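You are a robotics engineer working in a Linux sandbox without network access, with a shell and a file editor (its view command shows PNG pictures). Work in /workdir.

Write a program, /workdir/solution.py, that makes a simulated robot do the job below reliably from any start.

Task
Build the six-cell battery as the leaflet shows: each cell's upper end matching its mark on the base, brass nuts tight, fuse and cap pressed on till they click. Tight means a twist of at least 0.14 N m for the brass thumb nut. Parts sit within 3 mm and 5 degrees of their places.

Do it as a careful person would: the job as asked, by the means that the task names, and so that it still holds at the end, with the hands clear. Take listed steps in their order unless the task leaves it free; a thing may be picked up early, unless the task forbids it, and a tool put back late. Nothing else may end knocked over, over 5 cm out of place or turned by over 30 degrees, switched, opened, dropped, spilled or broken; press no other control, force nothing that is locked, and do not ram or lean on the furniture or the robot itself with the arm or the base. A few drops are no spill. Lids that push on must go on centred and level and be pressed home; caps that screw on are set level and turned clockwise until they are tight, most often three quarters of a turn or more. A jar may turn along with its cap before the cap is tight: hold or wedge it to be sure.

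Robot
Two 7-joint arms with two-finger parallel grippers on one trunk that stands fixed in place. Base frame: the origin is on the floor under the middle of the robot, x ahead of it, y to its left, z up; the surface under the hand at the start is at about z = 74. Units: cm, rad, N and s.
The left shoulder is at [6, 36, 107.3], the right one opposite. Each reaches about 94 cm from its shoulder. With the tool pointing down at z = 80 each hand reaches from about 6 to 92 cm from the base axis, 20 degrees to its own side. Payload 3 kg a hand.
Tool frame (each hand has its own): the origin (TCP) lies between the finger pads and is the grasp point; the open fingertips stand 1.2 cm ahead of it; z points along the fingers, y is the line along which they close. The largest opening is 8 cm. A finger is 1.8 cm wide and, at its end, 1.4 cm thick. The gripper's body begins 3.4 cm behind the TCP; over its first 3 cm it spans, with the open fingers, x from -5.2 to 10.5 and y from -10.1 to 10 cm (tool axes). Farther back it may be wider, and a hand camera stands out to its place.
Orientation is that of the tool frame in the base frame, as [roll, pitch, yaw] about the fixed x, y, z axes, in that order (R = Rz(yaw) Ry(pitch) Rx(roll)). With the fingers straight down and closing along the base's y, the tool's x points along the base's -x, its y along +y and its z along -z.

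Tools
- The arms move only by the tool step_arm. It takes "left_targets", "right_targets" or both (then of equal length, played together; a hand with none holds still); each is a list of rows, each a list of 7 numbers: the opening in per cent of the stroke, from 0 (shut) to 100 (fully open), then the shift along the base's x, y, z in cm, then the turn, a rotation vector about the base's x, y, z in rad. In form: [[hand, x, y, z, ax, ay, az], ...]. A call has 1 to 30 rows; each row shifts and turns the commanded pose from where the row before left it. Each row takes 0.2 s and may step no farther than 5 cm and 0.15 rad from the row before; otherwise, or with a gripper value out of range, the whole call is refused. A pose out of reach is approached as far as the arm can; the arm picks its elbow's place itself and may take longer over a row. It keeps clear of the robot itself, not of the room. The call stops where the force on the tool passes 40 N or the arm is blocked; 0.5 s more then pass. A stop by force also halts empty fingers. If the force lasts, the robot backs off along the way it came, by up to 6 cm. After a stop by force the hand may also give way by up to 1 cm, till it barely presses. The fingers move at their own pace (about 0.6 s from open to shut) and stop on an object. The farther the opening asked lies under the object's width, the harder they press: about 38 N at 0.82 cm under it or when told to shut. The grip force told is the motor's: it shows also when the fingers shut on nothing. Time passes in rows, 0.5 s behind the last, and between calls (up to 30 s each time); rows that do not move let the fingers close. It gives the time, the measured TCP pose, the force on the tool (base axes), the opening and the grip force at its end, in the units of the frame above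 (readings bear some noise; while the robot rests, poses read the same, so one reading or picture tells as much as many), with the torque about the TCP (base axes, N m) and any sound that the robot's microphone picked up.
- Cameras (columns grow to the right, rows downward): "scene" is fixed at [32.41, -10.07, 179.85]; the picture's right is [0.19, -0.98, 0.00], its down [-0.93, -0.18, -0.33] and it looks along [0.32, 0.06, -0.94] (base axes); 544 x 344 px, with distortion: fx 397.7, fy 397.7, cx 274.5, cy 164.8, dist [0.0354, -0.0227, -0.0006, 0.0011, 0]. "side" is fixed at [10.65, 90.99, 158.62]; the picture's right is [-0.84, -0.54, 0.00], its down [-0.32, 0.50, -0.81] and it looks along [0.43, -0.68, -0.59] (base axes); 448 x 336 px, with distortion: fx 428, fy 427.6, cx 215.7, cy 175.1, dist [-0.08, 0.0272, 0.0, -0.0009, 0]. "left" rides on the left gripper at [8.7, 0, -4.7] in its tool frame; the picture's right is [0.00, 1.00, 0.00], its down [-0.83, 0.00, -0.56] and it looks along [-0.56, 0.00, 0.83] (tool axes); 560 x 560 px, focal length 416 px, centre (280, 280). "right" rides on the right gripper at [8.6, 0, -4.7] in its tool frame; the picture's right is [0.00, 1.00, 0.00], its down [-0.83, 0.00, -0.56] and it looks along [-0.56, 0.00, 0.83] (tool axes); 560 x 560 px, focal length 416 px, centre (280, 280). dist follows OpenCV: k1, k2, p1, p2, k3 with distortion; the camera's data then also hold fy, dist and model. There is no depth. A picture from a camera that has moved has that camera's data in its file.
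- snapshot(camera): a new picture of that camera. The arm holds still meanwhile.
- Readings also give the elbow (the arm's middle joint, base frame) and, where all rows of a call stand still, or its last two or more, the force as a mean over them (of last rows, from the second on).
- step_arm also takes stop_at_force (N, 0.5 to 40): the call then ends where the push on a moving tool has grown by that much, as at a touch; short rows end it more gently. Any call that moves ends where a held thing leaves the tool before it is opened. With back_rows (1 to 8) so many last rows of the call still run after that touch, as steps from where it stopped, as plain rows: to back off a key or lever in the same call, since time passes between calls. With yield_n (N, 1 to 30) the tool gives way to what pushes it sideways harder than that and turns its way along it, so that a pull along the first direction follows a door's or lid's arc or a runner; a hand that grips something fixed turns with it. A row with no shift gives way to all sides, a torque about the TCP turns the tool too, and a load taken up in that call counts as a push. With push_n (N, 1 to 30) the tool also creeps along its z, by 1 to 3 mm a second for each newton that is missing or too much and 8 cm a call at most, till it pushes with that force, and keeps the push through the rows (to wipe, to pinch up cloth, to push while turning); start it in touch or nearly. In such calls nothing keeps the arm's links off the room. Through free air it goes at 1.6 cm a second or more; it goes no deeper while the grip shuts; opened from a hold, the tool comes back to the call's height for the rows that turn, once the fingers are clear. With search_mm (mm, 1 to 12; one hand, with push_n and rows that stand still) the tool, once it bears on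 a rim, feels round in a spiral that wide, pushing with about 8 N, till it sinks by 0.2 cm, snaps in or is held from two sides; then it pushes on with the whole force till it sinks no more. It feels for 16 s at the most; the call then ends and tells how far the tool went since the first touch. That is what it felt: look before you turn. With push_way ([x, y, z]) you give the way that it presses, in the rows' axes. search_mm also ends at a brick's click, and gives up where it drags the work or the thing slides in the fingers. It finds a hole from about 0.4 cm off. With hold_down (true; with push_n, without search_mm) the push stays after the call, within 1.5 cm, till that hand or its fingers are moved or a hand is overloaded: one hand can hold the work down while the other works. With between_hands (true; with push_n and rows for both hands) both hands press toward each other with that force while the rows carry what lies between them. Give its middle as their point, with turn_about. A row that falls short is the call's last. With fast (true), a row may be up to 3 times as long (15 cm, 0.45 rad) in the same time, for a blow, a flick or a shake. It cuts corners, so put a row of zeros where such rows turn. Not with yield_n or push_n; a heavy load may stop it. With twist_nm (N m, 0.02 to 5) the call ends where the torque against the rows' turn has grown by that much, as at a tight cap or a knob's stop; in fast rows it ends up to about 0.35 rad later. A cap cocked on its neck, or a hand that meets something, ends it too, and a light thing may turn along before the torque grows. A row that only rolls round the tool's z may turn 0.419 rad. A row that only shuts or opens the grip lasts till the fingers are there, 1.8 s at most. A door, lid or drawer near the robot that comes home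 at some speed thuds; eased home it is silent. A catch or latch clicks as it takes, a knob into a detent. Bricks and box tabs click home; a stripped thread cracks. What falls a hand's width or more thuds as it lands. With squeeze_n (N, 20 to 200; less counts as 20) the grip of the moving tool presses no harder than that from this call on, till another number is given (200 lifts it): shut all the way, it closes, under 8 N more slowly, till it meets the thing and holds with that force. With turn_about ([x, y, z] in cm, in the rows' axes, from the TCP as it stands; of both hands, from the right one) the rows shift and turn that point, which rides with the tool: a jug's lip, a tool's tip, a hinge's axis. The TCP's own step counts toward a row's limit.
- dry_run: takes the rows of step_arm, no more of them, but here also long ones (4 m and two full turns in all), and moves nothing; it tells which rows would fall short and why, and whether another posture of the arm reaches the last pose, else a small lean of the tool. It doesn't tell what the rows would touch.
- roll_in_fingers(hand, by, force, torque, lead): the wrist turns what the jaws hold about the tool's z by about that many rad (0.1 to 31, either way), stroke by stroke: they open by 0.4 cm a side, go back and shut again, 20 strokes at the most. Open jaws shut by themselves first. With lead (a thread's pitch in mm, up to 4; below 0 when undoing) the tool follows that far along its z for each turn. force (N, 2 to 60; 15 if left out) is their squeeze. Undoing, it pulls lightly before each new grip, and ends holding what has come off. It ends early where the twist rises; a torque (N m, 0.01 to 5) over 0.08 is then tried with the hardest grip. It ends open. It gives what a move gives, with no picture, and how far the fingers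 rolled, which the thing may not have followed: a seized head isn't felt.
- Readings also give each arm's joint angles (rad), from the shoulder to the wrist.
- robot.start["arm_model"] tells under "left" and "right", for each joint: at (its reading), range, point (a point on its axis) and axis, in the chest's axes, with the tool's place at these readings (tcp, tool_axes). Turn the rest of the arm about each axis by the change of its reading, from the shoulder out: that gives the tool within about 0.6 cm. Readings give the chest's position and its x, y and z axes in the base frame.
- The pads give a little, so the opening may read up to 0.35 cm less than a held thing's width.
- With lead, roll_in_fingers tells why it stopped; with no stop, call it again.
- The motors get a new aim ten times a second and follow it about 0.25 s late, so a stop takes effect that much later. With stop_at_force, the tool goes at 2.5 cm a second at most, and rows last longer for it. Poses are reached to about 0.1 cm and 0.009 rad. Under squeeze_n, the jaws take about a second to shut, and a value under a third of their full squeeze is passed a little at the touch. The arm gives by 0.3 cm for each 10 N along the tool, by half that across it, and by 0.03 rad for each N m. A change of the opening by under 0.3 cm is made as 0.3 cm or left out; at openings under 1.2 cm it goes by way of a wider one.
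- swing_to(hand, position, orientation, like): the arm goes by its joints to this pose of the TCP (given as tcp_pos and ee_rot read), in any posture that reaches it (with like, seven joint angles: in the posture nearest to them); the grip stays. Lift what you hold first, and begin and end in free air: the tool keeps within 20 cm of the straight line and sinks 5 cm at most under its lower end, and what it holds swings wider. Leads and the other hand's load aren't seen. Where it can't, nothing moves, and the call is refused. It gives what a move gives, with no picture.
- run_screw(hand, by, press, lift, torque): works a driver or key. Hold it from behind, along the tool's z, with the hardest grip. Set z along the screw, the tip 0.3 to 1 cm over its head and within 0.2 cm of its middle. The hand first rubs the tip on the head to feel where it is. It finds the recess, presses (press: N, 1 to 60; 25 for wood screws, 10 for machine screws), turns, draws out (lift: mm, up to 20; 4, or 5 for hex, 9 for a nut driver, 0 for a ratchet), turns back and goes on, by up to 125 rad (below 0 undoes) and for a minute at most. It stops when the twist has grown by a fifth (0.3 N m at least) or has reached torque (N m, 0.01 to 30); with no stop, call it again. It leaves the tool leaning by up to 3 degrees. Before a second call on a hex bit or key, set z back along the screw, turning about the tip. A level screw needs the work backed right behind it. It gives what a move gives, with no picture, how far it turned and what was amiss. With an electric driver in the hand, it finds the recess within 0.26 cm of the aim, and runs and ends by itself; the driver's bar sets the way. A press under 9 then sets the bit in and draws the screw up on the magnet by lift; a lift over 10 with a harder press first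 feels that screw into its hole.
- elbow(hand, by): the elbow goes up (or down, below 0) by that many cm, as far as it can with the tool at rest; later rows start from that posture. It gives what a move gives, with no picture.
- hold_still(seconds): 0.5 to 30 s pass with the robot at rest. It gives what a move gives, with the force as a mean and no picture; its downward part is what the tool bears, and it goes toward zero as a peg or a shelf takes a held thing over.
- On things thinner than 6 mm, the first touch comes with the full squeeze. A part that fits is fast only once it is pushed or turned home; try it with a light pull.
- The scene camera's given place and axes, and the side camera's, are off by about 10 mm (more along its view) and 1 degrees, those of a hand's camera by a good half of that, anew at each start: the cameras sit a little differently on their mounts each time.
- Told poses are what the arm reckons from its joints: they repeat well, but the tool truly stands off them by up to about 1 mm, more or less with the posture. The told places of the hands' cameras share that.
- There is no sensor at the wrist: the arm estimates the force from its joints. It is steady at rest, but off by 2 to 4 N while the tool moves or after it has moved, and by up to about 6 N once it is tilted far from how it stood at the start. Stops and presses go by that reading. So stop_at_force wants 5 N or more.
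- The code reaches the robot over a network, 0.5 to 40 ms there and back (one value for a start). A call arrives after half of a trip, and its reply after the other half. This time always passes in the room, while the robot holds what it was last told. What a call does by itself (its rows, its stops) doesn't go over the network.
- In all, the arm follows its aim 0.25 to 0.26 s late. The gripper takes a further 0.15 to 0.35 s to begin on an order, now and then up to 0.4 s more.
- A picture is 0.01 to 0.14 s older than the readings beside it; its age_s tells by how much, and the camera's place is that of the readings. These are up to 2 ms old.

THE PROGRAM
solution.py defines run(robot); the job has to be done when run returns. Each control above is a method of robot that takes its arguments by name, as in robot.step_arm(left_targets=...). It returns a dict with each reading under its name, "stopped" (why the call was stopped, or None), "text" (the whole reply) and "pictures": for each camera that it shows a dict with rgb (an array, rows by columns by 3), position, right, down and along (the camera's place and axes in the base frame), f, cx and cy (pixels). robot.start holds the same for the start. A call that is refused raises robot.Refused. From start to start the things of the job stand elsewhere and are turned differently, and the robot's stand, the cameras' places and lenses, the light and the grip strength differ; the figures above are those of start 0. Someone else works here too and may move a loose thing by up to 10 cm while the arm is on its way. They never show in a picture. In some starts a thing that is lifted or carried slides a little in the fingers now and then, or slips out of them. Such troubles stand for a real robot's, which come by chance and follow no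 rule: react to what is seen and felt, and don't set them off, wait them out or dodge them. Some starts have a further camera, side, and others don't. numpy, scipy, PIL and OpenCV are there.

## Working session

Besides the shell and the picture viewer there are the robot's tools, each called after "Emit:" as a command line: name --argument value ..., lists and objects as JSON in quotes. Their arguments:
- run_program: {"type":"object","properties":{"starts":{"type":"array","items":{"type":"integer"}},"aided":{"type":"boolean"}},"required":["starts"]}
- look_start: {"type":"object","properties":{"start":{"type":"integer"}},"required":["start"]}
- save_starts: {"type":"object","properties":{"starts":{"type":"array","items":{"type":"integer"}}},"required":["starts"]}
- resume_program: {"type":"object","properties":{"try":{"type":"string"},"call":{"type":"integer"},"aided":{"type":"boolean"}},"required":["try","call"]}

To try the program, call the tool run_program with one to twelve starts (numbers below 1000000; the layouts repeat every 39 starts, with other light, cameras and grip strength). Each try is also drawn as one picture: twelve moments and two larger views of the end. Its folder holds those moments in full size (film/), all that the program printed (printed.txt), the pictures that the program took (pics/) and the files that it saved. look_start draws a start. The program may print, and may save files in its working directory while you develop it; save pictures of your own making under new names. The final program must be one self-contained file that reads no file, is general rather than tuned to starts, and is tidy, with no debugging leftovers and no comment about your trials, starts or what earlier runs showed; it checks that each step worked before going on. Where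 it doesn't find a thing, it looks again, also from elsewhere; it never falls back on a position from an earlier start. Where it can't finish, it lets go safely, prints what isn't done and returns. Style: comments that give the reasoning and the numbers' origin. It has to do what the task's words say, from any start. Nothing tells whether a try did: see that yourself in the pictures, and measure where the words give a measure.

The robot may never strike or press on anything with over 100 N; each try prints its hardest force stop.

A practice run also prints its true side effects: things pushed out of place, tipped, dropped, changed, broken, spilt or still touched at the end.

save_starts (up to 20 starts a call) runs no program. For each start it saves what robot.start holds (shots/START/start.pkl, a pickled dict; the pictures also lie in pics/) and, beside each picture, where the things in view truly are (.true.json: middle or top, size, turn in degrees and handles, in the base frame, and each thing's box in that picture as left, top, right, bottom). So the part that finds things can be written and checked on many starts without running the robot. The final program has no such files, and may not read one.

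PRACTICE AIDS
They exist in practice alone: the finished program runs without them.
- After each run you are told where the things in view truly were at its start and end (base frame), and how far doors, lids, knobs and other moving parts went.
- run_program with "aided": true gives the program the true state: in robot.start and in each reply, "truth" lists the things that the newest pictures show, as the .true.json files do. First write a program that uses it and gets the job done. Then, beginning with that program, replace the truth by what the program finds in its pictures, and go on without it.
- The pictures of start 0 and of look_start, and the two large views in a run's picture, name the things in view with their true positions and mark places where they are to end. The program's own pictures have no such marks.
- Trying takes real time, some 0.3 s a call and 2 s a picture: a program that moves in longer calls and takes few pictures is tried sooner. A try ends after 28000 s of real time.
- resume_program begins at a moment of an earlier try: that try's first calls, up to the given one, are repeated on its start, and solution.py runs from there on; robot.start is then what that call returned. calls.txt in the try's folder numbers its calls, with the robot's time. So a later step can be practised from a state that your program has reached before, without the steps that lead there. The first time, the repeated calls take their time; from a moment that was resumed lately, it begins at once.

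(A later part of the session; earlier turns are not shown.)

```bash
cd /workdir; cat src/d_find.py src/e_room.py src/f_arm.py
```

```text
# ---------------------------------------------------------------------------
# Finding the parts
# ---------------------------------------------------------------------------

TABLE = 74.0
# Maps of the bench: rows run along x, columns along y.
MAP_CORNER, MAP_STEP, MAP_SIZE = np.array([24.0, -63.0]), 0.3, (290, 440)
MAP_XY = MAP_CORNER + MAP_STEP * np.moveaxis(np.indices(MAP_SIZE), 0, -1)
# Parts lie on the table, on 0.6 cm boards, or (strips) on the tray's 1.4 cm rails.
SHELVES = (0, 0.6, 1.4)


def on_plane(view, image, corner, down, rows):
    """A view's image as it would lie on a plane: rows along down, columns along y."""
    camera = np.array([[view.f, 0, view.centre[0]], [0, view.f, view.centre[1]], [0, 0, 1]])
    plane = np.column_stack([MAP_STEP * EY, MAP_STEP * down, corner - view.pose[:3, 3]])
    return cv2.warpPerspective(image, camera @ view.pose[:3, :3].T @ plane, (MAP_SIZE[1], rows),
                               flags=cv2.INTER_LINEAR | cv2.WARP_INVERSE_MAP)


def past_hand(view):
    """An image that is 1 where the view looks past the fingers and what they hold."""
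    pixels = np.stack(np.meshgrid(*[np.linspace(3, n - 4, 70) for n in view.size]), -1)
    free = view.sees(view.pose[:3, 3] + 30 * view.ray(pixels)).astype(np.float32)
    return cv2.resize(cv2.erode(free, np.ones((3, 3))), tuple(view.size))


def paint_maps(views, paint, heights):
    """For each height over the table, the share of the views that see the paint at each place."""
    sums = np.zeros((len(heights), *MAP_SIZE, 2), np.float32)
    for view in views:
        free = past_hand(view)
        image = np.dstack([likeness(view.rgb / view.camera.white, paint) * free, free])
        sums += [on_plane(view, image, np.r_[MAP_CORNER, TABLE + height], EX, MAP_SIZE[0]) for height in heights]
    return sums[..., 0] / np.maximum(sums[..., 1], 2)


def proposals(kind, views, count):
    """The poses, likeliest first, where the part's sign fills its patch and ends round it."""
    sign = kind.shape[kind.sign]
    length, width = np.ptp(sign.points, axis=0)
    shelves = SHELVES[:3 if kind.long else 2]
    # The sides show the same paint, so the patch is fullest a little under the top.
    images = paint_maps(views, sign.paint, np.add(shelves, 0.3 * sign.low + 0.7 * sign.high))
    half = int(length / 2 / MAP_STEP) + 5
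    x, y = np.mgrid[-half:half + 1, -half:half + 1] * MAP_STEP
    best, found = np.zeros(MAP_SIZE, np.float32), np.zeros((*MAP_SIZE, 2))
    for yaw in np.arange(0, np.pi, 1.3 / length) if kind.alike else [0]:
        along, across = x * np.cos(yaw) + y * np.sin(yaw), y * np.cos(yaw) - x * np.sin(yaw)
        outside = np.maximum(np.abs(along) - length / 2, np.abs(across) - width / 2)
        patch, ring = outside < 0, (outside > 0.4) & (outside < 1.2)
        kernel = patch / patch.sum() - ring / ring.sum()
        if kind is GREY:
            # Furniture may be the same grey, but has no row of holes.
            holes = np.hypot(along[..., None] - CELL_X, across[..., None]).min(-1) < 0.7
            kernel += 0.7 * (patch / patch.sum() - holes / holes.sum())
        for shelf, image in zip(shelves, images):
            score = cv2.filter2D(image, -1, kernel)
            found[score > best] = shelf, yaw
            best = np.maximum(best, score)
    floor = max(0.08, 0.3 * best.max())
    while count and best.max() > floor:
        peak = np.unravel_index(best.argmax(), MAP_SIZE)
        shelf, yaw = found[peak]
        yield level((*MAP_XY[peak], TABLE + shelf), yaw) @ pose(-kind.middle * (1, 1, 0)), best[peak]
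        cv2.circle(best, (int(peak[1]), int(peak[0])), int((1.3 + length / 4) / MAP_STEP), 0, -1)
        count -= 1


def painted_share(kind, views, where, hidden_by=()):
    """How much of the part's surface shows its own paint, if the part is there."""
    shares = [np.zeros(1)]
    solids = [prism.solid(where, -0.04) for prism in kind.shape]
    for k, faces in enumerate(kind.faces):
        faces = faces[::len(kind.surface) // 400 + 1]
        points, normals = apply(where, faces[:, :3]), faces[:, 3:] @ where[:3, :3].T
        for view in views:
            seen = points[np.sum(unit(view.pose[:3, 3] - points) * normals, axis=1) > 0.3]
            seen = seen[view.sees(seen, [*solids[:k], *solids[k + 1:], *hidden_by])]
            if len(seen):
                shares.append(likeness(view.colours(view.project(seen)[None]), kind.shape[k].paint)[0])
    return float(np.concatenate(shares).mean())


def best_views(kind, views, where, hidden_by=(), count=5):
    """The views that show a part largest and whole."""
    points = apply(where, kind.surface[::len(kind.surface) // 30])
    merit = [view.sees(points, hidden_by).mean() ** 2 / distance(view.pose[:3, 3], where[:3, 3]) for view in views]
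    return [views[k] for k in np.argsort(merit)[::-1][:count] if merit[k] > 0.2 * max(merit)]


def about_middle(kind, where, rotvec):
    return where @ pose(kind.middle) @ pose(axes=turn(rotvec)) @ pose(-kind.middle)


def starting_poses(kind, guess):
    """Where to start a fit: level, as guessed, a shelf higher or lower, turned, or leaning on some edge."""
    flat = level(apply(guess, kind.middle), yaw_of(guess)) @ pose(-kind.middle)
    guesses = [guess] if tilt_of(guess) < 0.02 else [guess, flat][::1 if kind.long else -1]
    guesses += [shifted(flat, EZ * z) for z in (-0.6, 0.6) if flat[2, 3] + z > TABLE - 0.4]
    if kind in (LINK, BLACK, GREY, BOARD, COVER):
        guesses += [about_middle(kind, flat, EX * roll) for roll in (0.3, -0.3, 0.6, -0.6)]
    if kind in (CAP, FUSE):
        guesses += [about_middle(kind, flat, EZ * yaw) for yaw in (0.8, -0.8, 1.6)]
    if kind in (CAP, FUSE, NUT):
        guesses += [about_middle(kind, flat, turn(EZ * bearing) @ EX * 0.5) for bearing in np.arange(6) * np.pi / 3]
    return guesses


def match(kind, views, guess, reach, hidden_by=(), thorough=True):
    """The part's pose within reach cm of a guess, and a score from 0 to 1 for edges and paint.

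    Edges that run side by side are easily taken for each other, so the lean stays fixed
    while the search is wide, and a thorough search starts from several guesses."""
    views = best_views(kind, views, guess, hidden_by)
    best = guess, 0.0
    if not views:
        return best
    spin = 0.3 if kind.alike else 0.001
    tip = 0.1 if kind in KIT and kind not in CELLS else 0.003
    for start in starting_poses(kind, guess)[:None if thorough else 1]:
        rough = fit(kind.shape, views, start, [reach] * 3 + [1e-4, 2 * tip if kind.long else 1e-4, spin],
                    reach * np.array([1, 0.6, 0.35]), hidden_by)[0]
        for flip in (0, np.pi)[:1 + (kind.alike == 1)]:
            where, share = fit(kind.shape, views, about_middle(kind, rough, flip * EZ),
                               [0.2, 0.2, 0.2, tip, tip, spin], (0.15, 0.07), hidden_by)
            # Lying level is by far the commonest, so a lean has to earn its place.
            score = share * painted_share(kind, views, where, hidden_by) * (1 - 0.2 * min(tilt_of(where), 1))
            best = max(best, (where, score), key=lambda result: result[1])
        if best[1] > 2 * kind.floor:
            break
    return best


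def hiding(parts, place):
    """The solids of the tall parts that may stand between a camera and a place."""
    return [solid for part in parts
            if part.points[:, 2].max() > TABLE + 5 and 1.5 < distance(part.middle[:2], place[:2]) < 18
            for solid in part.solids()]


def search(kind, views, count, known, last_seen=()):
    """Up to count parts of a kind that are not among the known ones."""
    guesses = []
    for guess, contrast in [*[(where, 1.0) for where in last_seen], *proposals(kind, views, count + 8)]:
        middle = apply(guess, kind.middle)
        if all(part.gap(middle) > 1.1 for part in known):
            hidden_by = hiding(known, middle)
            share = painted_share(kind, best_views(kind, views, guess, hidden_by), guess, hidden_by)
            if share > 0.15:
                guesses.append((share * contrast, guess, hidden_by))
    guesses = sorted(guesses, key=lambda guess: -guess[0])[:count + 2]
    found = []
    for thorough in (False, True):
        for k, (_, guess, hidden_by) in enumerate(guesses):
            clear = [j for j, (_, score) in enumerate(found) if score > 2 * kind.floor]
            if len(clear) < count and k not in clear:
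                found[k:k + 1] = [match(kind, views, guess, 1.0 if kind.long else 0.5, hidden_by, thorough)]
    parts = []
    for where, score in sorted(found, key=lambda result: -result[1]):
        part = Part(kind, where)
        part.score = score  #DBG
        if score > kind.floor and all(other.gap(part.middle) > 1.1 for other in parts):
            parts.append(part)
    return parts[:count]
# ---------------------------------------------------------------------------
# What else stands on the bench
# ---------------------------------------------------------------------------

# The leaflets lean back by 30 degrees and reach some 26 cm over the table.
LEAFLET_WAY, LEAFLET_TOP = np.array([np.sin(30 * DEG), 0, np.cos(30 * DEG)]), 26


def disc(radius):
    return cv2.getStructuringElement(cv2.MORPH_ELLIPSE, (2 * round(radius / MAP_STEP) + 1,) * 2)


def map_cells(points):
    cells = np.rint((points[..., :2] - MAP_CORNER) / MAP_STEP).astype(int)
    return np.clip(cells[..., 0], 0, MAP_SIZE[0] - 1), np.clip(cells[..., 1], 0, MAP_SIZE[1] - 1)


def agreement(views, corners, down, rows):
    """For each place on parallel planes: how many pairs of views agree on a pattern, and see it.

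    The cameras stood mostly side by side, so it is the changes along y that tell depth."""
    totals = np.zeros((len(corners), rows, MAP_SIZE[1], 3), np.float32)
    own, counts = np.zeros((2, len(corners), rows, MAP_SIZE[1]), np.float32)
    for view in views:
        image = np.dstack([np.sqrt(cv2.GaussianBlur(view.rgb, (0, 0), 1.2) / view.camera.white), past_hand(view)])
        for k, corner in enumerate(corners):
            layer = on_plane(view, image, corner, down, rows)
            seen = cv2.erode((layer[..., 3] > 0.99).astype(np.float32), np.ones((9, 9)))
            slope = cv2.Sobel(layer[..., :3], -1, 1, 0, scale=1 / 8)
            energy = np.einsum('ijk,ijk->ij', slope, slope)
            # The small term keeps the grain on plain surfaces from counting as a pattern.
            gain = seen / np.sqrt(cv2.blur(energy, (7, 7)) + 2e-4)
            totals[k] += slope * gain[..., None]
            own[k] += energy * gain ** 2
            counts[k] += seen
    pairs = np.einsum('hijk,hijk->hij', totals, totals) - own
    return np.array([cv2.blur(layer, (7, 7)) for layer in pairs]), counts * (counts - 1)


def leaflet_heights(views):
    """The leaflets' feet stand in one line; there is a gap only where it is seen to be blank."""
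    feet = np.arange(70, 110, 0.5)
    corners = [np.r_[x, MAP_CORNER[1], TABLE] + 2 * LEAFLET_WAY for x in feet]
    agreeing, seeing = (cv2.blur(pairs.mean(1), (3, 1)) for pairs in agreement(views, corners, LEAFLET_WAY, 60))
    columns = np.arange(MAP_SIZE[1])
    lines = [np.clip(np.rint(k + skew * (columns / MAP_SIZE[1] - 0.5)), 0, len(feet) - 1).astype(int)
             for k in range(len(feet)) for skew in range(-30, 31, 2)]
    line = max(lines, key=lambda line: np.sum(agreeing[line, columns] / (seeing[line, columns] + 6)))
    blank = agreeing[line, columns] < 0.42 * (seeing[line, columns] - 2)
    # A blank under 8 cm wide lies between two pictures. The window of 7 cells has narrowed the others.
    gaps = cv2.dilate(cv2.erode(blank[None].astype(np.uint8), np.ones((1, 27))), np.ones((1, 31)))
    return np.clip((MAP_XY[..., 0] - feet[line]) * LEAFLET_WAY[2] / LEAFLET_WAY[0], 0, LEAFLET_TOP) * (1 - gaps)


class Room:
    """Maps of heights over the table without the kit: the leaflets, and the low clutter.

    The clutter's map is only good to a centimetre or so: it guides choices, but rules none out."""

    def __init__(self, views, parts):
        self.leaflets = leaflet_heights(views)
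        heights = np.arange(0, 7, 0.4)
        corners = [np.r_[MAP_CORNER, TABLE + height] for height in heights]
        agreeing, seeing = agreement(views, corners, EX, MAP_SIZE[0])
        scores = agreeing / np.maximum(seeing, 6)
        clutter = np.where(scores.max(0) > 0.45, heights[scores.argmax(0)], 0).astype(np.float32)
        clutter = np.maximum(cv2.medianBlur(clutter, 5), 0.6 * (paint_maps(views, 'wood', [0.6])[0] > 0.5))
        bare = paint_maps(views, 'table', [0])[0] > 0.55
        for part in parts:
            under = np.full(MAP_SIZE, 99, np.float32)
            np.minimum.at(under, map_cells(part.points), part.points[:, 2] - TABLE)
            clutter = np.minimum(clutter, cv2.erode(under, disc(1.8)))
            if tilt_of(part.pose) < 2 * DEG and part.pose[2, 3] < TABLE + 0.3:
                bare |= cv2.erode(under, disc(1.2)) < 99
        self.clutter = clutter.astype(np.float32)
        # The floor may look like the table, which is 59 cm deep up to the leaflets' feet.
        depth = MAP_XY[self.leaflets > 0][:, 0].min() - MAP_XY[..., 0]
        bare &= (self.clutter < 0.5) & (depth > 0) & (depth < 54)
        self.bare = cv2.morphologyEx(bare.astype(np.uint8), cv2.MORPH_CLOSE, disc(0.6)) > 0


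class Relief:
    """Heights that the hand has to stay over, with a narrow and a wide margin to the sides."""

    def __init__(self, room, parts):
        heights = room.leaflets.astype(np.float32)
        for part in parts:
            points = part.points
            np.maximum.at(heights, map_cells(points), points[:, 2] - TABLE)
        self.narrow, self.wide = cv2.dilate(heights, disc(0.3)), cv2.dilate(heights, disc(1.2))
        self.clutter = room.clutter


def headroom(heights, points):
    """By how much the lowest of the points stays over a map of heights."""
    return float(np.min(points[:, 2] - TABLE - heights[map_cells(points)]))
# ---------------------------------------------------------------------------
# The arms
# ---------------------------------------------------------------------------

DOWN = np.diag([-1.0, 1.0, -1.0])
STROKE = 8.0


def tool_axes(yaw, lean=(0, 0, 0)):
    """Fingers down and turned by yaw, then leant by a level rotation vector."""
    return turn(lean) @ turn(EZ * yaw) @ DOWN


def lean_toward(bearing, angle):
    """The lean that points the fingers by an angle toward a bearing."""
    return angle * np.array([np.sin(bearing), -np.cos(bearing), 0])


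def lean_of(tool):
    return np.pi - tilt_of(tool)


def yaw_and_lean(axes):
    lean = unit(np.array([axes[1, 2], -axes[0, 2], 0])) * lean_of(axes)
    return yaw_of(turn(-lean) @ axes @ DOWN), lean


def block_points(xs, ys, zs, spacing=1.0):
    """Points all over a box, given its limits along each axis."""
    grid = np.stack(np.meshgrid(*[np.linspace(*span, int(np.ptp(span) / spacing) + 2) for span in (xs, ys, zs)]), -1)
    inner = np.zeros(grid.shape[:3], bool)
    inner[1:-1, 1:-1, 1:-1] = True
    return grid[~inner]


# The hand in its tool frame, measured in pictures: body, the box on its back, camera, strut, wrist.
HAND = np.vstack([
    block_points((-2.2, 2.2), (-10, 10), (-9.5, -3.4), 1.3),
    block_points((-5.2, -2.2), (-1.6, 1.6), (-7.4, -3.7)),
    block_points((7.5, 9.6), (-1.2, 1.2), (-5.9, -4.1)),
    block_points((8.6, 10.6), (-1.2, 1.2), (-7.4, -5.9)),
    np.linspace((2.2, 0, -8.6), (8.1, 0, -6.2), 8),
    [(4.4 * np.cos(a), 4.4 * np.sin(a), z) for a in np.arange(16) * np.pi / 8 for z in (-10.3, -13, -16, -20)]])
# One finger, from its pad outward: 1.8 wide, and 1.4 thick at its tip, 2.6 at its root.
TIP = 1.2
FINGER = np.vstack([block_points((-0.9, 0.9), (0, thick), (z, z), 0.35)
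                    for z, thick in ((TIP, 1.4), (0, 1.7), (-1.7, 2.2), (-3.4, 2.6))])
FINGER = np.unique(FINGER, axis=0)


def finger_points(opening):
    points = FINGER + (0, opening / 2, 0)
    return np.vstack([points, points * (1, -1, 1)])


def finger_solids(tool, width):
    """A box round each finger, a little generous, for what the fingers hide."""
    return [Prism(None, 2.3, 3.0, -3.5, 1.25, 0, (0, side * (width / 2 + 1.45))).solid(tool) for side in (1, -1)]


class Trouble(Exception):
    """Something is not as expected; the bench has to be looked over again."""


class Failure(Exception):
    """The job can't be finished."""


class Rig:
    """The robot and its newest readings."""

    def __init__(self, robot):
        self.robot, self.readings, self.heard = robot, dict(robot.start), ''

    def call(self, tool, **arguments):
        reply = getattr(self.robot, tool)(**arguments)
        self.readings.update(reply)
        self.heard += reply['text']
        log('   ', '+' + tool, {k: (len(v) if 'targets' in k else v) for k, v in arguments.items() if k not in ('position', 'like', 'orientation')}, brief(reply, arguments))  #DBG
        return reply


class Arm:
    def __init__(self, rig, side):
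        self.rig, self.side = rig, side
        self.sign = 1 if side == 'left' else -1
        self.shoulder = np.array([6, 36 * self.sign, 107.3])
        self.opening = STROKE
        self.camera = Camera()
        # The part in the hand, and its pose in the tool's frame.
        self.load, self.held = None, None
        self.home, self.other = pose((40, 50 * self.sign, 110), DOWN), None
        # The tool's readings stand a steady 0.5 mm or so off the camera's told places.
        # Every picture measures that, and all poses here are kept in the camera's terms.
        self.biases = [View(rig.readings['pictures'][side], self.camera).tool[:3, 3] - self.reading('tcp_pos')]
        self.aim = self.pose

    def reading(self, name):
        return np.array(self.rig.readings[f'{self.side}_{name}'])

    @property
    def pose(self):
        return pose(self.reading('tcp_pos') + np.mean(self.biases, axis=0),
                    Rotation.from_euler('xyz', self.reading('ee_rot')).as_matrix())

    @property
    def width(self):
        return float(self.reading('width'))

    def bearing(self, place):
        return np.arctan2(*(place - self.shoulder)[1::-1])

    def wrist_turn(self, target):
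        """How far the last joint stands from the middle of its range, near enough.

        That middle is 45 degrees inward of the line from the shoulder."""
        return wrap(yaw_and_lean(target[:3, :3])[0] - self.bearing(target[:3, 3]) + self.sign * 45 * DEG)

    def upright(self, place, wrist_turn):
        """The axes of fingers that point down at a place, with the last joint turned by so much."""
        return tool_axes(self.bearing(place) - self.sign * 45 * DEG + wrist_turn)

    def reach_left(self, target):
        """By how much the wrist's centre stays within the arm's stretch (71.9 by its model).

        That centre is 20.7 behind the TCP and 8.8 off the tool's axis, toward the shoulder."""
        along, outward = target[:3, 2], unit((target[:3, 3] - self.shoulder) * (1, 1, 0))
        wrist = target[:3, 3] - 20.7 * along - 8.8 * unit(outward - along * (outward @ along))
        return 71.9 - distance(wrist, self.shoulder)

    def might_reach(self, target):
        # The last joint turns 164 degrees each way; 10 are kept for the rough reckoning.
        return self.reach_left(target) > 0.8 and abs(self.wrist_turn(target)) < 154 * DEG

    @property
    def parked(self):
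        return distance(self.aim[:3, 3], self.home[:3, 3]) < 1

    def way_home(self):
        # 100 is over everything, even with a cell in the hand.
        return [] if self.parked else [at_height(self.aim, max(self.aim[2, 3], 100)), self.home]

    def reaches(self, *targets):
        """Whether the robot's own dry run gets through these poses, once the other arm is parked."""
        def long_rows(arm, ends):
            return [tool for leg in zip([arm.aim, *ends], ends) for tool in arm.path(*leg)[::-6][::-1]]

        first, then = long_rows(self.other, self.other.way_home()), long_rows(self, targets)
        rows = {self.side + '_targets': self.rows([self.aim] * len(first) + then)}
        if first:
            rows[self.other.side + '_targets'] = self.other.rows(first + first[-1:] * len(then))
        try:
            return 'every row is in reach' in self.rig.robot.dry_run(**rows)['text']
        except self.rig.robot.Refused:
            return False

    def path(self, start, end, pace=4.5):
        """Poses from start to end, a row apart; the wrist turns through its range's middle."""
        (yaw, lean), (_, last_lean) = yaw_and_lean(start[:3, :3]), yaw_and_lean(end[:3, :3])
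        swing = (self.wrist_turn(end) - self.wrist_turn(start)
                 + self.bearing(end[:3, 3]) - self.bearing(start[:3, 3]))
        shift = end[:3, 3] - start[:3, 3]
        count = int(max(np.linalg.norm(shift) / pace, (abs(swing) + distance(lean, last_lean)) / 0.14)) + 1
        return [pose(start[:3, 3] + s * shift, tool_axes(yaw + s * swing, lean + s * (last_lean - lean)))
                for s in np.arange(1, count + 1) / count]

    def rows(self, poses):
        return [[100 * self.opening / STROKE, *map(float, b[:3, 3] - a[:3, 3]),
                 *map(float, rotvec_of(b[:3, :3] @ a[:3, :3].T))] for a, b in zip([self.aim, *poses], poses)]

    def follow(self, poses, **options):
        """Play poses row by row. True if the arm got to the last one."""
        for k in range(0, len(poses), 30):
            rows = self.rows(poses[k:k + 30])
            reply = self.rig.call('step_arm', **{self.side + '_targets': rows}, **options)
            self.aim = poses[k:k + 30][-1]
            # After a stop, or short of a far pose, the robot's own aim is where it stands.
            miss = difference(self.aim, self.pose)
            if reply['stopped'] or np.linalg.norm(miss[:3]) > 0.6 or np.linalg.norm(miss[3:]) > 0.06:
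                self.aim = self.pose
            if self.load and self.width < 0.2:
                lost, self.load = self.load, None
                raise Trouble(f'the {lost.kind.name} slipped out of the fingers')
            if reply['stopped']:
                return False
        return not poses or self.aim is poses[-1]

    def move(self, *targets, pace=4.5, **options):
        poses = [self.aim]
        for target in targets:
            poses += self.path(poses[-1], target, pace)
        return self.follow(poses[1:], **options)

    def swing(self, target):
        """Go to a pose high in the air, and arrive with the elbow on top.

        Row by row the elbow wanders, and near the shoulder that winds the first joints to their ends."""
        like = [-self.sign * self.bearing(target[:3, 3]), 0, 0, 2.2, 0, 1.1, self.sign * self.wrist_turn(target) - 0.79]
        try:
            self.rig.call('swing_to', hand=self.side, position=target[:3, 3].tolist(), like=list(map(float, like)),
                          orientation=Rotation.from_matrix(target[:3, :3]).as_euler('xyz').tolist())
            self.aim = self.pose
        except self.rig.robot.Refused:
            log('SWING REFUSED')  #DBG
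            self.move(target)

    def park(self):
        if not self.parked:
            self.move(self.way_home()[0])
            self.swing(self.home)

    def straighten(self):
        """Bring the elbow back on top; the third joint tells how far it has wandered."""
        if abs(self.reading('joint angles')[2]) > 0.8:
            self.rig.call('elbow', hand=self.side, by=30)
        if abs(self.reading('joint angles')[2]) > 1.2:
            self.move(at_height(self.aim, max(self.aim[2, 3], 100)))
            self.swing(self.home)

    def settle(self, target, points, within=0.035):
        """Go to the target so that points of the tool's frame are right from side to side.

        The arm ignores steps under 1 mm and lands with a scatter that its readings show,
        so it goes 4 mm up and back, aiming off by most of its last miss."""
        def miss():
            return np.linalg.norm((apply(self.pose, points) - apply(target, points))[:, :2], axis=1).max()

        if miss() > 0.3 or np.linalg.norm(difference(target, self.pose)[3:]) > 0.03:
            self.move(target, pace=2)
        for _ in range(6):
            if miss() < within:
                return
            aim = nudged(self.aim, -0.7 * difference(target, self.pose))
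            self.move(shifted(aim, 0.4 * EZ) @ level((0, 0, 0), 0.012), aim)

    def grip(self, opening, **options):
        self.opening = float(np.clip(opening, 0, STROKE))
        self.follow([self.aim], **options)
        return self.width

    def look(self, past_load=True):
        picture = self.rig.robot.snapshot(camera=self.side)['pictures'][self.side]
        view = View(picture, self.camera, finger_solids(self.pose, self.width))
        self.biases.append(view.tool[:3, 3] - self.reading('tcp_pos'))
        if self.load and past_load:
            view.solids += Part(self.load.kind, view.tool @ self.held).solids()
        keep(self, picture)  #DBG
        return view
```

```bash
cd /workdir; cat src/g_plan.py src/_dbg.py
```

```text
# ---------------------------------------------------------------------------
# Planning: how to take a part, and how to hold the tool where it goes
# ---------------------------------------------------------------------------

# Ways to hold each kind: the point between the pads, the tool's yaw, the width there, the
# least height of the fingertips over the part's underside, and a cost.
def strip_holds(width, thickness):
    # Held 4 cm toward the camera, a strip has its near post under the camera's strut,
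    # where the hand is highest, so it can be guided far down the posts.
    return [((x * np.cos(yaw), 0, thickness / 2), yaw + np.pi, width, thickness / 2 - 0.2, 0.1 * abs(x - 4))
            for x in (4, 3, 5.5, 7, 1.5, 0, -2, -4, -6.5) for yaw in (0, np.pi)]


ALL_ROUND = np.arange(24) * 15 * DEG
HOLDS = {
    BASE: [((x, 0, 8.5), yaw, 0.5, 7.8, 0) for x in (-POST_X, POST_X) for yaw in (np.pi / 2, -np.pi / 2)],
    LINK: strip_holds(2.8, 0.6), BLACK: strip_holds(2.8, 1.2), GREY: strip_holds(2.8, 1.2),
    COVER: strip_holds(3.2, 1.0),
    # The board is too thin for its edges; it is held by its fuse block, or else by its socket.
    BOARD: [((x, 0, 1.0), yaw, width, 0.5, cost + 0.3 * (x * np.cos(yaw) > 0))
            for x, width, cost in ((FUSE_X, 1.4, 0), (SOCKET_X, 0.84, 1.5)) for yaw in (0, np.pi)],
    # Held this high, a cell stands in its hole before the hand comes down to the posts.
    **{kind: [((0, 0, 6.1), yaw, 2.1, 5.2, 0) for yaw in ALL_ROUND] for kind in CELLS},
    NUT: [((0, 0, 0.75), yaw, 1.95, 0.18, 0) for yaw in ALL_ROUND],
    CAP: [((0, 0, 1.0), k * np.pi / 2, (1.35, 2.15)[k % 2], 0.5, (0.3, 0)[k % 2]) for k in range(4)],
    FUSE: [*[((0, -0.35, 0.45), yaw, 2.85, 0.08, 0) for yaw in (np.pi / 2, -np.pi / 2)],
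           *[((0, -0.4, 0.45), yaw, 3.2, 0.1, 0.5) for yaw in (0, np.pi)]],
}
# Leans about the line of closing. Over the table the camera comes down at 25 degrees one way,
# the box on the hand's back at 45 the other way.
PITCHES = np.array([0, 8, -8, 15, -15, 23, -23, 31, -31, -39]) * DEG
# Turns (about the tool's x and z) off a square grip; the jaws bring the part round as they shut.
SKEWS = np.array([(0, 0), (9, 0), (-9, 0), (17, 0), (-17, 0), (26, 0), (-26, 0), (0, 22), (0, -22),
                  (12, 22), (12, -22), (-12, 22), (-12, -22)]) * DEG


class Grasp:
    """One way to take a part: the tool's pose, and the part's pose in the shut jaws."""

    def __init__(self, part, hold, pitch, skew):
        point, yaw, self.width, floor, cost = hold
        self.part, self.square = part, not skew.any()
        axes = tool_axes(yaw, lean_toward(yaw, pitch))
        # The lower corner of a fingertip, 0.9 from its middle, just keeps its height.
        ahead = TIP - (point[2] - floor - 0.9 * abs(np.sin(pitch))) / np.cos(pitch)
        centred = pose(point, axes)
        self.held = inverse(centred @ pose((0, 0, -ahead)))
        self.opening = self.width + 1.2 + 1.5 * abs(skew[1])
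        tool = part.pose @ centred @ pose(axes=turn((skew[0], 0, skew[1]))) @ pose((0, 0, -ahead))
        # A finger that dips beside the part has to stay over what the part rests on.
        rests_on = max(apply(part.pose, part.kind.corners)[:, 2].min(), TABLE - 0.1) + 0.05
        lowest = apply(tool, finger_points(self.opening))[:, 2].min()
        self.shallow = max(rests_on - lowest, 0) / max(-tool[2, 2], 0.3)
        self.tool = tool @ pose((0, 0, -self.shallow))
        self.held = pose((0, 0, self.shallow)) @ self.held
        self.bite = point[2] * 2 - floor - self.shallow
        self.cost = cost + 2 * lean_of(tool) + 4 * np.abs(skew).sum() + 2 * self.shallow


def grasps(part, skewed):
    """Square grasps, or skewed ones, that leave the pads at least 3 mm of the part."""
    skews = SKEWS[1:None if part.kind in (CAP, FUSE) else 7] if skewed else SKEWS[:1]
    if part.kind in (BASE, *CELLS) and skewed:
        return []
    found = [Grasp(part, hold, pitch, skew) for hold in HOLDS[part.kind] for skew in skews
             for pitch in PITCHES[:1 if part.kind.name == 'base' else None]]
    return [grasp for grasp in found if grasp.bite > 0.3]


def crowding(relief, tool, opening):
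    """A cost for how near the hand comes to things; None if it would touch a known one."""
    hand, fingers = apply(tool, HAND), apply(tool, finger_points(opening))
    room = headroom(relief.wide, hand)
    if room < 0.3 or headroom(relief.narrow, fingers) < -0.15:
        return None
    return (0.5 * max(1.2 - room, 0) + 0.3 * (headroom(relief.wide, fingers) < -0.15)
            + 1.5 * np.clip(0.5 - headroom(relief.clutter, hand), 0, 2.5)
            + 1.5 * np.clip(-0.2 - headroom(relief.clutter, fingers), 0, 1.5))


def strain(arm, tool):
    """A cost for how near a pose is to the ends of the arm's reach and of its wrist's turn."""
    return 0.1 * max(4 - arm.reach_left(tool), 0) + 0.15 * (arm.wrist_turn(tool) / np.pi * 2) ** 2


class Step:
    """A part's place on the battery; heights are its underside's, over the base's underside.

    It meets the battery at mouth, is on its way in once it is bite lower, and ends at seat.
    force is what that may take."""

    def __init__(self, kind, x, mouth, bite, seat, force):
        self.kind, self.x, self.mouth, self.bite, self.seat, self.force = kind, x, mouth, bite, seat, force
        self.upright = FUSE_UP if kind is FUSE else np.eye(4)
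        shape = [Prism('purple', 2.85, 0.84, 0, 1.95, 0.05)] if kind is FUSE else kind.shape
        self.shape = [prism.moved(x, seat) for prism in shape]

    def place(self, battery, z, spin=0.0):
        """The part's pose at a height. It stays level: a fitted lean is mostly the fit's error."""
        return level(apply(battery, (self.x, 0, z)), yaw_of(battery) + spin) @ self.upright

    def feet(self, where):
        """The points of the part's underside that have to be right: its holes, or its middle."""
        return apply(where @ inverse(self.upright), np.outer((-1, 1), EX) * (POST_X if self.kind.long else 0.3))

    def spins(self, arm, battery, held):
        """The turns about the upright at which the part may go on."""
        if self.kind in (BOARD, COVER):
            return [0.0]
        tool = self.place(battery, self.mouth) @ inverse(held)
        if self.kind is NUT:
            # As far anticlockwise as the wrist goes, ready for the first stroke.
            return [150 * DEG - arm.wrist_turn(tool)]
        # The fingers that hold a cell have to stand across the row.
        spin = yaw_of(battery) + np.pi / 2 - np.arctan2(tool[1, 1], tool[0, 1]) if self.kind in CELLS else 0.0
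        return [spin, spin + np.pi]


# The leaflet's order. The base's marks read + - + - + - along x, and the board's socket and
# the cover's small window go to the + end. Seats follow from the parts' thicknesses.
MARKS = (PLUS, MINUS) * 3
STEPS = [Step(LINK, 0, POST_TOP, 0.6, 1.0, 7), Step(BLACK, 0, POST_TOP, 0.6, 1.6, 7),
         *[Step(kind, x, 2.8, 0.6, 1.6, 12) for kind, x in zip(MARKS, CELL_X)],
         Step(GREY, 0, POST_TOP, 0.6, 7.6, 8), Step(BOARD, 0, POST_TOP, 0.6, 8.8, 7),
         Step(COVER, 0, POST_TOP, 0.6, 9.0, 7),
         *[Step(NUT, x, POST_TOP, 0.15, NUT_SEAT, 12) for x in (POST_X, -POST_X)],
         Step(FUSE, FUSE_X, 11.7, 0.6, 10.5, 14), Step(CAP, SOCKET_X, 10.8, 0.3, 10.1, 28)]
# The battery after so many steps.
BUILT = [BASE]
for next_step in STEPS:
    # From above, it is the cover that gives the battery away, once that is on.
    BUILT.append(Kind('base', BUILT[-1].shape + next_step.shape, 1, floor=0.15,
                      sign=len(BUILT[-1].shape) if next_step.kind is COVER else BUILT[-1].sign))


def puts(arm, held, step, battery, relief):
    """(cost, spin, height of release) for all clear ways to put a held part on, cheapest first."""
    found = []
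    for spin in step.spins(arm, battery, held):
        tool = step.place(battery, step.seat, spin) @ inverse(held)
        # A nut is turned by the wrist, so it needs upright fingers; a fuse lay flat, so it can't have them.
        if abs(tool[2, 1]) > 0.12 or lean_of(tool) > {NUT: 4, FUSE: 72}.get(step.kind, 25) * DEG:
            continue
        # Only with the camera on top are the fuse's blades and its slots both seen edge on.
        if step.kind is FUSE and tool[2, 0] < 0:
            continue
        # The two lowest strips may be let go early: the posts guide them the rest of the way.
        early = max(0.3 - headroom(relief.wide, apply(tool, HAND)), 0)
        ends = [tool, step.place(battery, step.mouth + 2, spin) @ inverse(held)]
        if early <= (5 if step.kind in (LINK, BLACK) else 0) and all(map(arm.might_reach, ends)):
            lean = 0 if step.kind is FUSE else lean_of(tool)
            found.append((0.4 * early + lean + strain(arm, tool), spin, step.seat + early))
    return sorted(found)


def resting_tool(kind, held, opening):
    """The tool's pose that sets a held part on the table at the origin, as upright as the hand allows."""
    yaw, lean = yaw_and_lean(inverse(held)[:3, :3])
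    for share in np.linspace(1, 0, 41):
        tool = pose(axes=tool_axes(yaw, share * lean))
        low = apply(tool, np.vstack([apply(held, kind.corners), finger_points(opening)]))[:, 2].min()
        tool = shifted(tool, -np.r_[apply(tool @ held, kind.middle)[:2], low])
        if apply(tool, HAND)[:, 2].min() > 0.4:
            break
    return tool


class Bench:
    """What is known to lie where, and the choices that follow from it."""

    # Setting a part down and taking it again is worth about this much in the costs above.
    DETOUR = 2.0

    def __init__(self, arms):
        self.arms, self.room, self.battery, self.loose = arms, None, None, []
        # Tool poses at which the fingers met something on the way down.
        self.blocked = []

    def relief(self, without=None):
        return Relief(self.room, [part for part in (self.battery, *self.loose) if part is not without])

    def hiding(self, part):
        return hiding([other for other in (self.battery, *self.loose) if other is not part], part.middle)

    def picks(self, part, relief, skewed):
        """(cost, arm, grasp) for all clear ways to take a part, cheapest first."""
        found = []
        for grasp in grasps(part, skewed):
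            able = [arm for arm in self.arms if arm.might_reach(grasp.tool)]
            # The last 3 cm go along the fingers, so that stretch is checked at both ends.
            if able and crowding(relief, grasp.tool @ pose((0, 0, -3)), grasp.opening) is not None:
                cost = crowding(relief, grasp.tool, grasp.opening)
                if cost is not None:
                    tips = apply(grasp.tool, [(0, y, TIP) for y in (-2, 2)])
                    cost += 2 * sum(np.linalg.norm(tips - place, axis=1).min() < 1.2 for place in self.blocked)
                    sight = np.linspace(part.middle + EZ, apply(grasp.tool, CAMERA[:3, 3] - 5 * EZ), 20)
                    cost += 1.5 * (headroom(relief.narrow, sight) < 0)
                    found += [(grasp.cost + cost + strain(arm, grasp.tool), arm, grasp) for arm in able]
        return sorted(found, key=lambda pick: pick[0])

    def any_pick(self, part, relief):
        """The cheapest way to take a part that the robot's dry run allows, or None."""
        found = self.picks(part, relief, False)
        if not found or found[0][0] > 1.5:
            found = sorted(found + self.picks(part, relief, True), key=lambda pick: pick[0])
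        return next((pick for pick in found[:12] if pick[1].reaches(pick[2].tool)), None)

    def direct_pick(self, part, step, without, tries=8):
        """The same, among the ways that let the part go straight on to its place."""
        relief, ways = self.relief(without), []
        for cost, arm, grasp in self.picks(part, relief, False):
            for more, spin, height in puts(arm, grasp.held, step, self.battery.pose, relief):
                goal = step.place(self.battery.pose, height, spin) @ inverse(grasp.held)
                ways.append((cost + more, arm, grasp, goal))
        return next((way[:3] for way in sorted(ways, key=lambda way: way[0])[:tries]
                     if way[1].reaches(way[2].tool, shifted(way[3], 5 * EZ), way[3])), None)

    def next_pick(self, step, parts):
        """The best way to take one of the parts, or else to take something that is in its way."""
        options = [self.direct_pick(part, step, part) for part in parts if step]
        options = [option for option in options if option]
        if min([option[0] for option in options], default=9) > self.DETOUR:
            others = filter(None, [self.any_pick(part, self.relief(part)) for part in parts])
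            options += [(cost + self.DETOUR, arm, grasp) for cost, arm, grasp in others]
        if min([option[0] for option in options], default=9) > 2 * self.DETOUR:
            options += [option for part in parts for option in self.clearing_picks(part)]
        return min(options, key=lambda option: option[0], default=None)

    def clearing_picks(self, part):
        """Ways to take a neighbour that keeps the hand from a part."""
        near = {other: Relief(self.room, [other]) for other in self.loose
                if other is not part and other.gap(part.middle) < 18}
        fixed = Relief(self.room, [self.battery] * (part is not self.battery))
        ways = []
        for cost, _, grasp in [*self.picks(part, fixed, False)[:60], *self.picks(part, fixed, True)[:60]]:
            blockers = [other for other, relief in near.items() if crowding(relief, grasp.tool, grasp.opening) is None]
            if blockers:
                ways.append((cost + 1.5 * self.DETOUR * len(blockers), blockers))
        tried = []
        for cost, blockers in sorted(ways, key=lambda way: way[0]):
            for other in blockers:
                if other not in tried:
                    tried.append(other)
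                    pick = self.any_pick(other, self.relief(other))
                    if pick:
                        return [(cost + pick[0], *pick[1:])]
        return []

    def best_put(self, arm, step):
        """(spin, height of release) for the part in the hand, or None if it can't go on as it is held."""
        for _, spin, height in puts(arm, arm.held, step, self.battery.pose, self.relief(arm.load)):
            goal = step.place(self.battery.pose, height, spin) @ inverse(arm.held)
            if arm.reaches(shifted(goal, 5 * EZ), goal):
                return spin, height
        return None

    def best_spot(self, arm, part, held, opening, first_cost, judge):
        """(cost, tool pose) for setting a part down on the bare table, or None.

        first_cost rates a spot quickly; judge, which is slow, rates the part lying there."""
        relief, resting = self.relief(part), resting_tool(part.kind, held, opening)
        taken = cv2.dilate(((relief.narrow > 0) | ~self.room.bare).astype(np.uint8), disc(1.5))
        footprint = (part.kind.surface - part.kind.middle)[::len(part.kind.surface) // 150]
        options = []
        for x, y in itertools.product(np.arange(40, 74, 2.0), np.arange(-30, 27, 2.0)):
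            here = []
            for yaw in yaw_of(part.pose) + np.arange(12) * 30 * DEG:
                spot = level((x, y, TABLE), yaw)
                tool = spot @ resting
                if not taken[map_cells(apply(spot, footprint))].any() and arm.might_reach(tool):
                    cost = crowding(relief, tool, opening)
                    if cost is not None:
                        lying = Part(part.kind, spot @ pose(-part.kind.middle * (1, 1, 0)))
                        here.append((cost + strain(arm, tool) + first_cost(lying), tool, lying))
            options += sorted(here, key=lambda option: option[0])[:None if part.kind.alike else 1]
        best = np.inf, None
        for cost, tool, lying in sorted(options, key=lambda option: option[0])[:60]:
            # Good enough is good enough: each judgement takes a few dry runs.
            if cost + 1.0 > best[0]:
                break
            cost += judge(lying)
            if cost < best[0] and arm.reaches(shifted(tool, 8 * EZ), tool):
                best = cost, tool
        return None if best[1] is None else best

    def staging_spot(self, arm, step):
        """Where to set the part in the hand down: ready for this step, or else out of the way."""
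        part = arm.load
        others = [cKDTree(other.points[::20, :2]) for other in (self.battery, *self.loose) if other is not part]
        finished = Relief(self.room, [Part(BUILT[-1], self.battery.pose), *[p for p in self.loose if p is not part]])
        wanted = step and part.kind is step.kind

        def first_cost(lying):
            # The hand is 20 cm wide, so parts within half of that hinder each other, tall ones most.
            gaps = np.array([tree.query(lying.middle[:2])[0] for tree in others])
            tall = part.kind in CELLS and not wanted
            return (0.02 * distance(lying.middle[:2], (56, 0)) + 0.15 * max(11 - gaps[0], 0)
                    + (0.2 if tall else 0.02) * np.maximum(12 - gaps, 0).sum())

        def judge(lying):
            pick = self.direct_pick(lying, step, part, 2) if wanted else self.any_pick(lying, finished)
            return pick[0] if pick else 20

        return self.best_spot(arm, part, arm.held, arm.width + 1.2, first_cost, judge)

    def awkwardness(self, base):
        """A quick cost for building where a base stands: too far, too near, or hemming parts in."""
        posts = apply(base.pose, [(x, 0, 0) for x in (-POST_X, POST_X)])
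        far = max(distance(post[:2], arm.shoulder[:2]) for post in posts for arm in self.arms)
        ring = (posts[:, None] + 13 * np.array([EX, -EX, EY, -EY])).reshape(-1, 3)
        gaps = [np.linalg.norm(np.maximum(np.abs(apply(inverse(base.pose), part.middle)[:2]) - (9, 0), 0))
                for part in self.loose]
        # Upright fingers reach 80 cm from a shoulder; 4 are kept in hand.
        return (0.6 * max(far - 76, 0) + 0.5 * max(38 - posts[:, 0].min(), 0)
                + 0.5 * max(self.room.leaflets[map_cells(ring)].max() - 6, 0)
                + 0.3 * np.maximum(8 - np.array(gaps), 0).sum())

    def dead_ends(self, base):
        """A slow cost for what could not be done at all with the base standing there."""
        relief, fuse = Relief(self.room, [Part(BUILT[-1], base.pose)]), STEPS[-2]
        held = Grasp(Part(FUSE, pose(TABLE * EZ)), HOLDS[FUSE][0], 23 * DEG, np.zeros(2)).held
        fuse_fits = any(arm.reaches(fuse.place(base.pose, height, spin) @ inverse(held)) for arm in self.arms
                        for _, spin, height in puts(arm, held, fuse, base.pose, relief))
        relief = Relief(self.room, [base])
        stuck = [part for part in self.loose if base.gap(part.middle) < 12
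                 and not any(self.picks(part, relief, skewed) for skewed in (False, True))]
        return 10 * (len(stuck) + (not fuse_fits))

    def better_site(self):
        """(arm, grasp, tool pose) for moving the base to a handier place, or None if it may stay."""
        base = self.battery
        staying = self.awkwardness(base) + self.dead_ends(base)
        if staying < 1.5 * self.DETOUR:
            return None

        def first_cost(other):
            move = difference(base.pose, other.pose)
            return self.awkwardness(other) + 0.06 * np.linalg.norm(move[:2]) + 0.5 * abs(move[5])

        options = []
        for cost, arm, grasp in self.picks(base, self.relief(base), False)[:3]:
            spot = arm.reaches(grasp.tool) and self.best_spot(
                arm, base, grasp.held, grasp.opening, first_cost, self.dead_ends)
            if spot and cost + spot[0] + 0.5 * self.DETOUR < staying:
                options.append((cost + spot[0], arm, grasp, spot[1]))
        return min(options, key=lambda option: option[0])[1:] if options else None

    def hemmed_in(self):
        """The loose parts that would be a good deal harder to take once the battery is built."""
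        def cost(part, battery):
            return min([pick[0] for pick in self.picks(part, Relief(self.room, [battery]), False)], default=9)

        built = Part(BUILT[-1], self.battery.pose)
        return [part for part in self.loose if part.kind not in (LINK, BLACK) and self.battery.gap(part.middle) < 12
                and cost(part, built) > cost(part, self.battery) + (0.3 if part.kind is NUT else 1.2)]
import pickle as _pickle, time as _time, re as _re
np.set_printoptions(precision=3, suppress=True, linewidth=200)
_T0 = _time.time()
_KEPT = []
def log(*a):
    with open('log.txt', 'a') as f:
        print(f'{_time.time()-_T0:6.1f}', *a, file=f)
def brief(r, a=None):
    sides = [s for s in ('left', 'right') if a is None or s + '_targets' in a or a.get('hand') == s]
    t = r.get('text', '')
    extra = [l for l in t.split('\n') if not _re.match(r'(left|right)[_ ]|time_s|chest', l)]
    return f"t={r.get('time_s')} " + ' '.join(f"{s[0].upper()}{r.get(s+'_tcp_pos')} F{r.get(s+'_ft_force')} w{r.get(s+'_width')} J{np.round(r.get(s+'_joint angles'),1).tolist()}" for s in sides) + ' | ' + ' / '.join(extra)[:700]
def keep(arm, picture):
    _KEPT.append(dict(side=arm.side, pic={k: v for k, v in picture.items() if k != 'rgb'}, tool=arm.pose, width=arm.width, mount=arm.camera.mount.copy(), white=arm.camera.white))
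    _pickle.dump(_KEPT, open('kept.pkl', 'wb'))
    log('    picture', len(_KEPT) - 1, arm.side)
QUICK = False
def report(job):
    b = job.bench
    log('FOUND', ' '.join(f"{p.kind.name[:5]}{np.round(p.middle,1)}t{tilt_of(p.pose)/DEG:.0f}s{getattr(p,'score',0):.2f}" for p in (b.battery, *b.loose)))
    _pickle.dump(dict(parts=[(p.kind.name, p.pose) for p in (b.battery, *b.loose)], room=b.room.__dict__,
                      cameras={a.side: (a.camera.mount, a.camera.white) for a in job.arms}), open(f'bench{job.surveys}.pkl', 'wb'))
def truth(job, word):
    r = job.rig.robot.snapshot(camera='scene')
    if 'truth' in r:
        log('TRUTH', ' '.join(f"{t['name'].replace('battery ','').replace('lithium ','').replace('brass thumb ','')}{t['centre']}y{t.get('yaw',0):.0f}t{t.get('tilt')}" for t in r['truth'] if any(w in t['name'] for w in (('battery base', 'link', 'cell', 'contact', 'battery cover', 'brass', 'fuse', 'socket cap') if word == 'all' else (word.split()[-1], 'battery base')))))
class Counting:
    def __init__(self, robot, first=0):
        self._robot, self.calls, self.Refused, self.start = robot, first, robot.Refused, robot.start
        globals()["_T0"] = _time.time()
    def __getattr__(self, name):
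        def call(**k):
            self.calls += 1
            if _time.time() - _T0 > LIMIT and not getattr(Counting, 'over', 0):
                Counting.over = 1
                raise Failure('out of real time')
            r = getattr(self._robot, name)(**k)
            if name == 'dry_run' and 'every row' not in r['text']: log('    DRY', r['text'][:200].replace('\n', ' '))
            return r
        return call
LIMIT = 1500
def _pack(p):
    return p and (BUILT.index(p.kind) if p.kind in BUILT else p.kind.name, {k: v for k, v in p.__dict__.items() if k != 'kind'})
def _unpack(t):
    if not t: return None
    p = Part(BUILT[t[0]] if isinstance(t[0], int) else [k for k in KIT if k.name == t[0]][0], None)
    p.__dict__.update(t[1])
    return p
def checkpoint(job):
    b, n = job.bench, job.rig.robot.calls
    if b.room is None: return
    log('STATE', n, job.done)
    _pickle.dump(dict(job={k: v for k, v in job.__dict__.items() if k not in ('rig', 'arms', 'bench')}, heard=job.rig.heard[-2000:],
        battery=_pack(b.battery), loose=[_pack(p) for p in b.loose], blocked=b.blocked, room=f'bench{job.surveys}.pkl',
        arms=[dict(opening=a.opening, camera=a.camera.__dict__, load=_pack(a.load), held=a.held, biases=a.biases, aim=a.aim) for a in job.arms]), open(f'state{n}.pkl', 'wb'))
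def restore(robot, folder, n):
    s = _pickle.load(open(f'{folder}/state{n}.pkl', 'rb'))
    robot = Counting(robot, n)
    l, r = robot.snapshot(camera='left'), robot.snapshot(camera='right')
    robot.start = {**robot.hold_still(seconds=0.5), 'pictures': {**l['pictures'], **r['pictures']}}
    job = Job(robot); b = job.bench
    job.__dict__.update(s['job']); job.rig.heard = s['heard']
    b.battery, b.loose, b.blocked = _unpack(s['battery']), [_unpack(t) for t in s['loose']], s['blocked']
    b.room = Room.__new__(Room); b.room.__dict__ = _pickle.load(open(f"{folder}/{s['room']}", 'rb'))['room']
    for a, t in zip(job.arms, s['arms']):
        a.opening, a.load, a.held, a.biases = t["opening"], _unpack(t["load"]), t["held"], t["biases"] if len(t["biases"]) > 1 else a.biases
        a.aim = a.pose if t["aim"] is None or distance(t["aim"][:3, 3], a.pose[:3, 3]) > 0.3 else t["aim"]; a.camera.__dict__.update(t['camera'])
        if a.load and a.load.kind in BUILT: a.load = b.battery
    report(job)
    return job
RESUME = None
```

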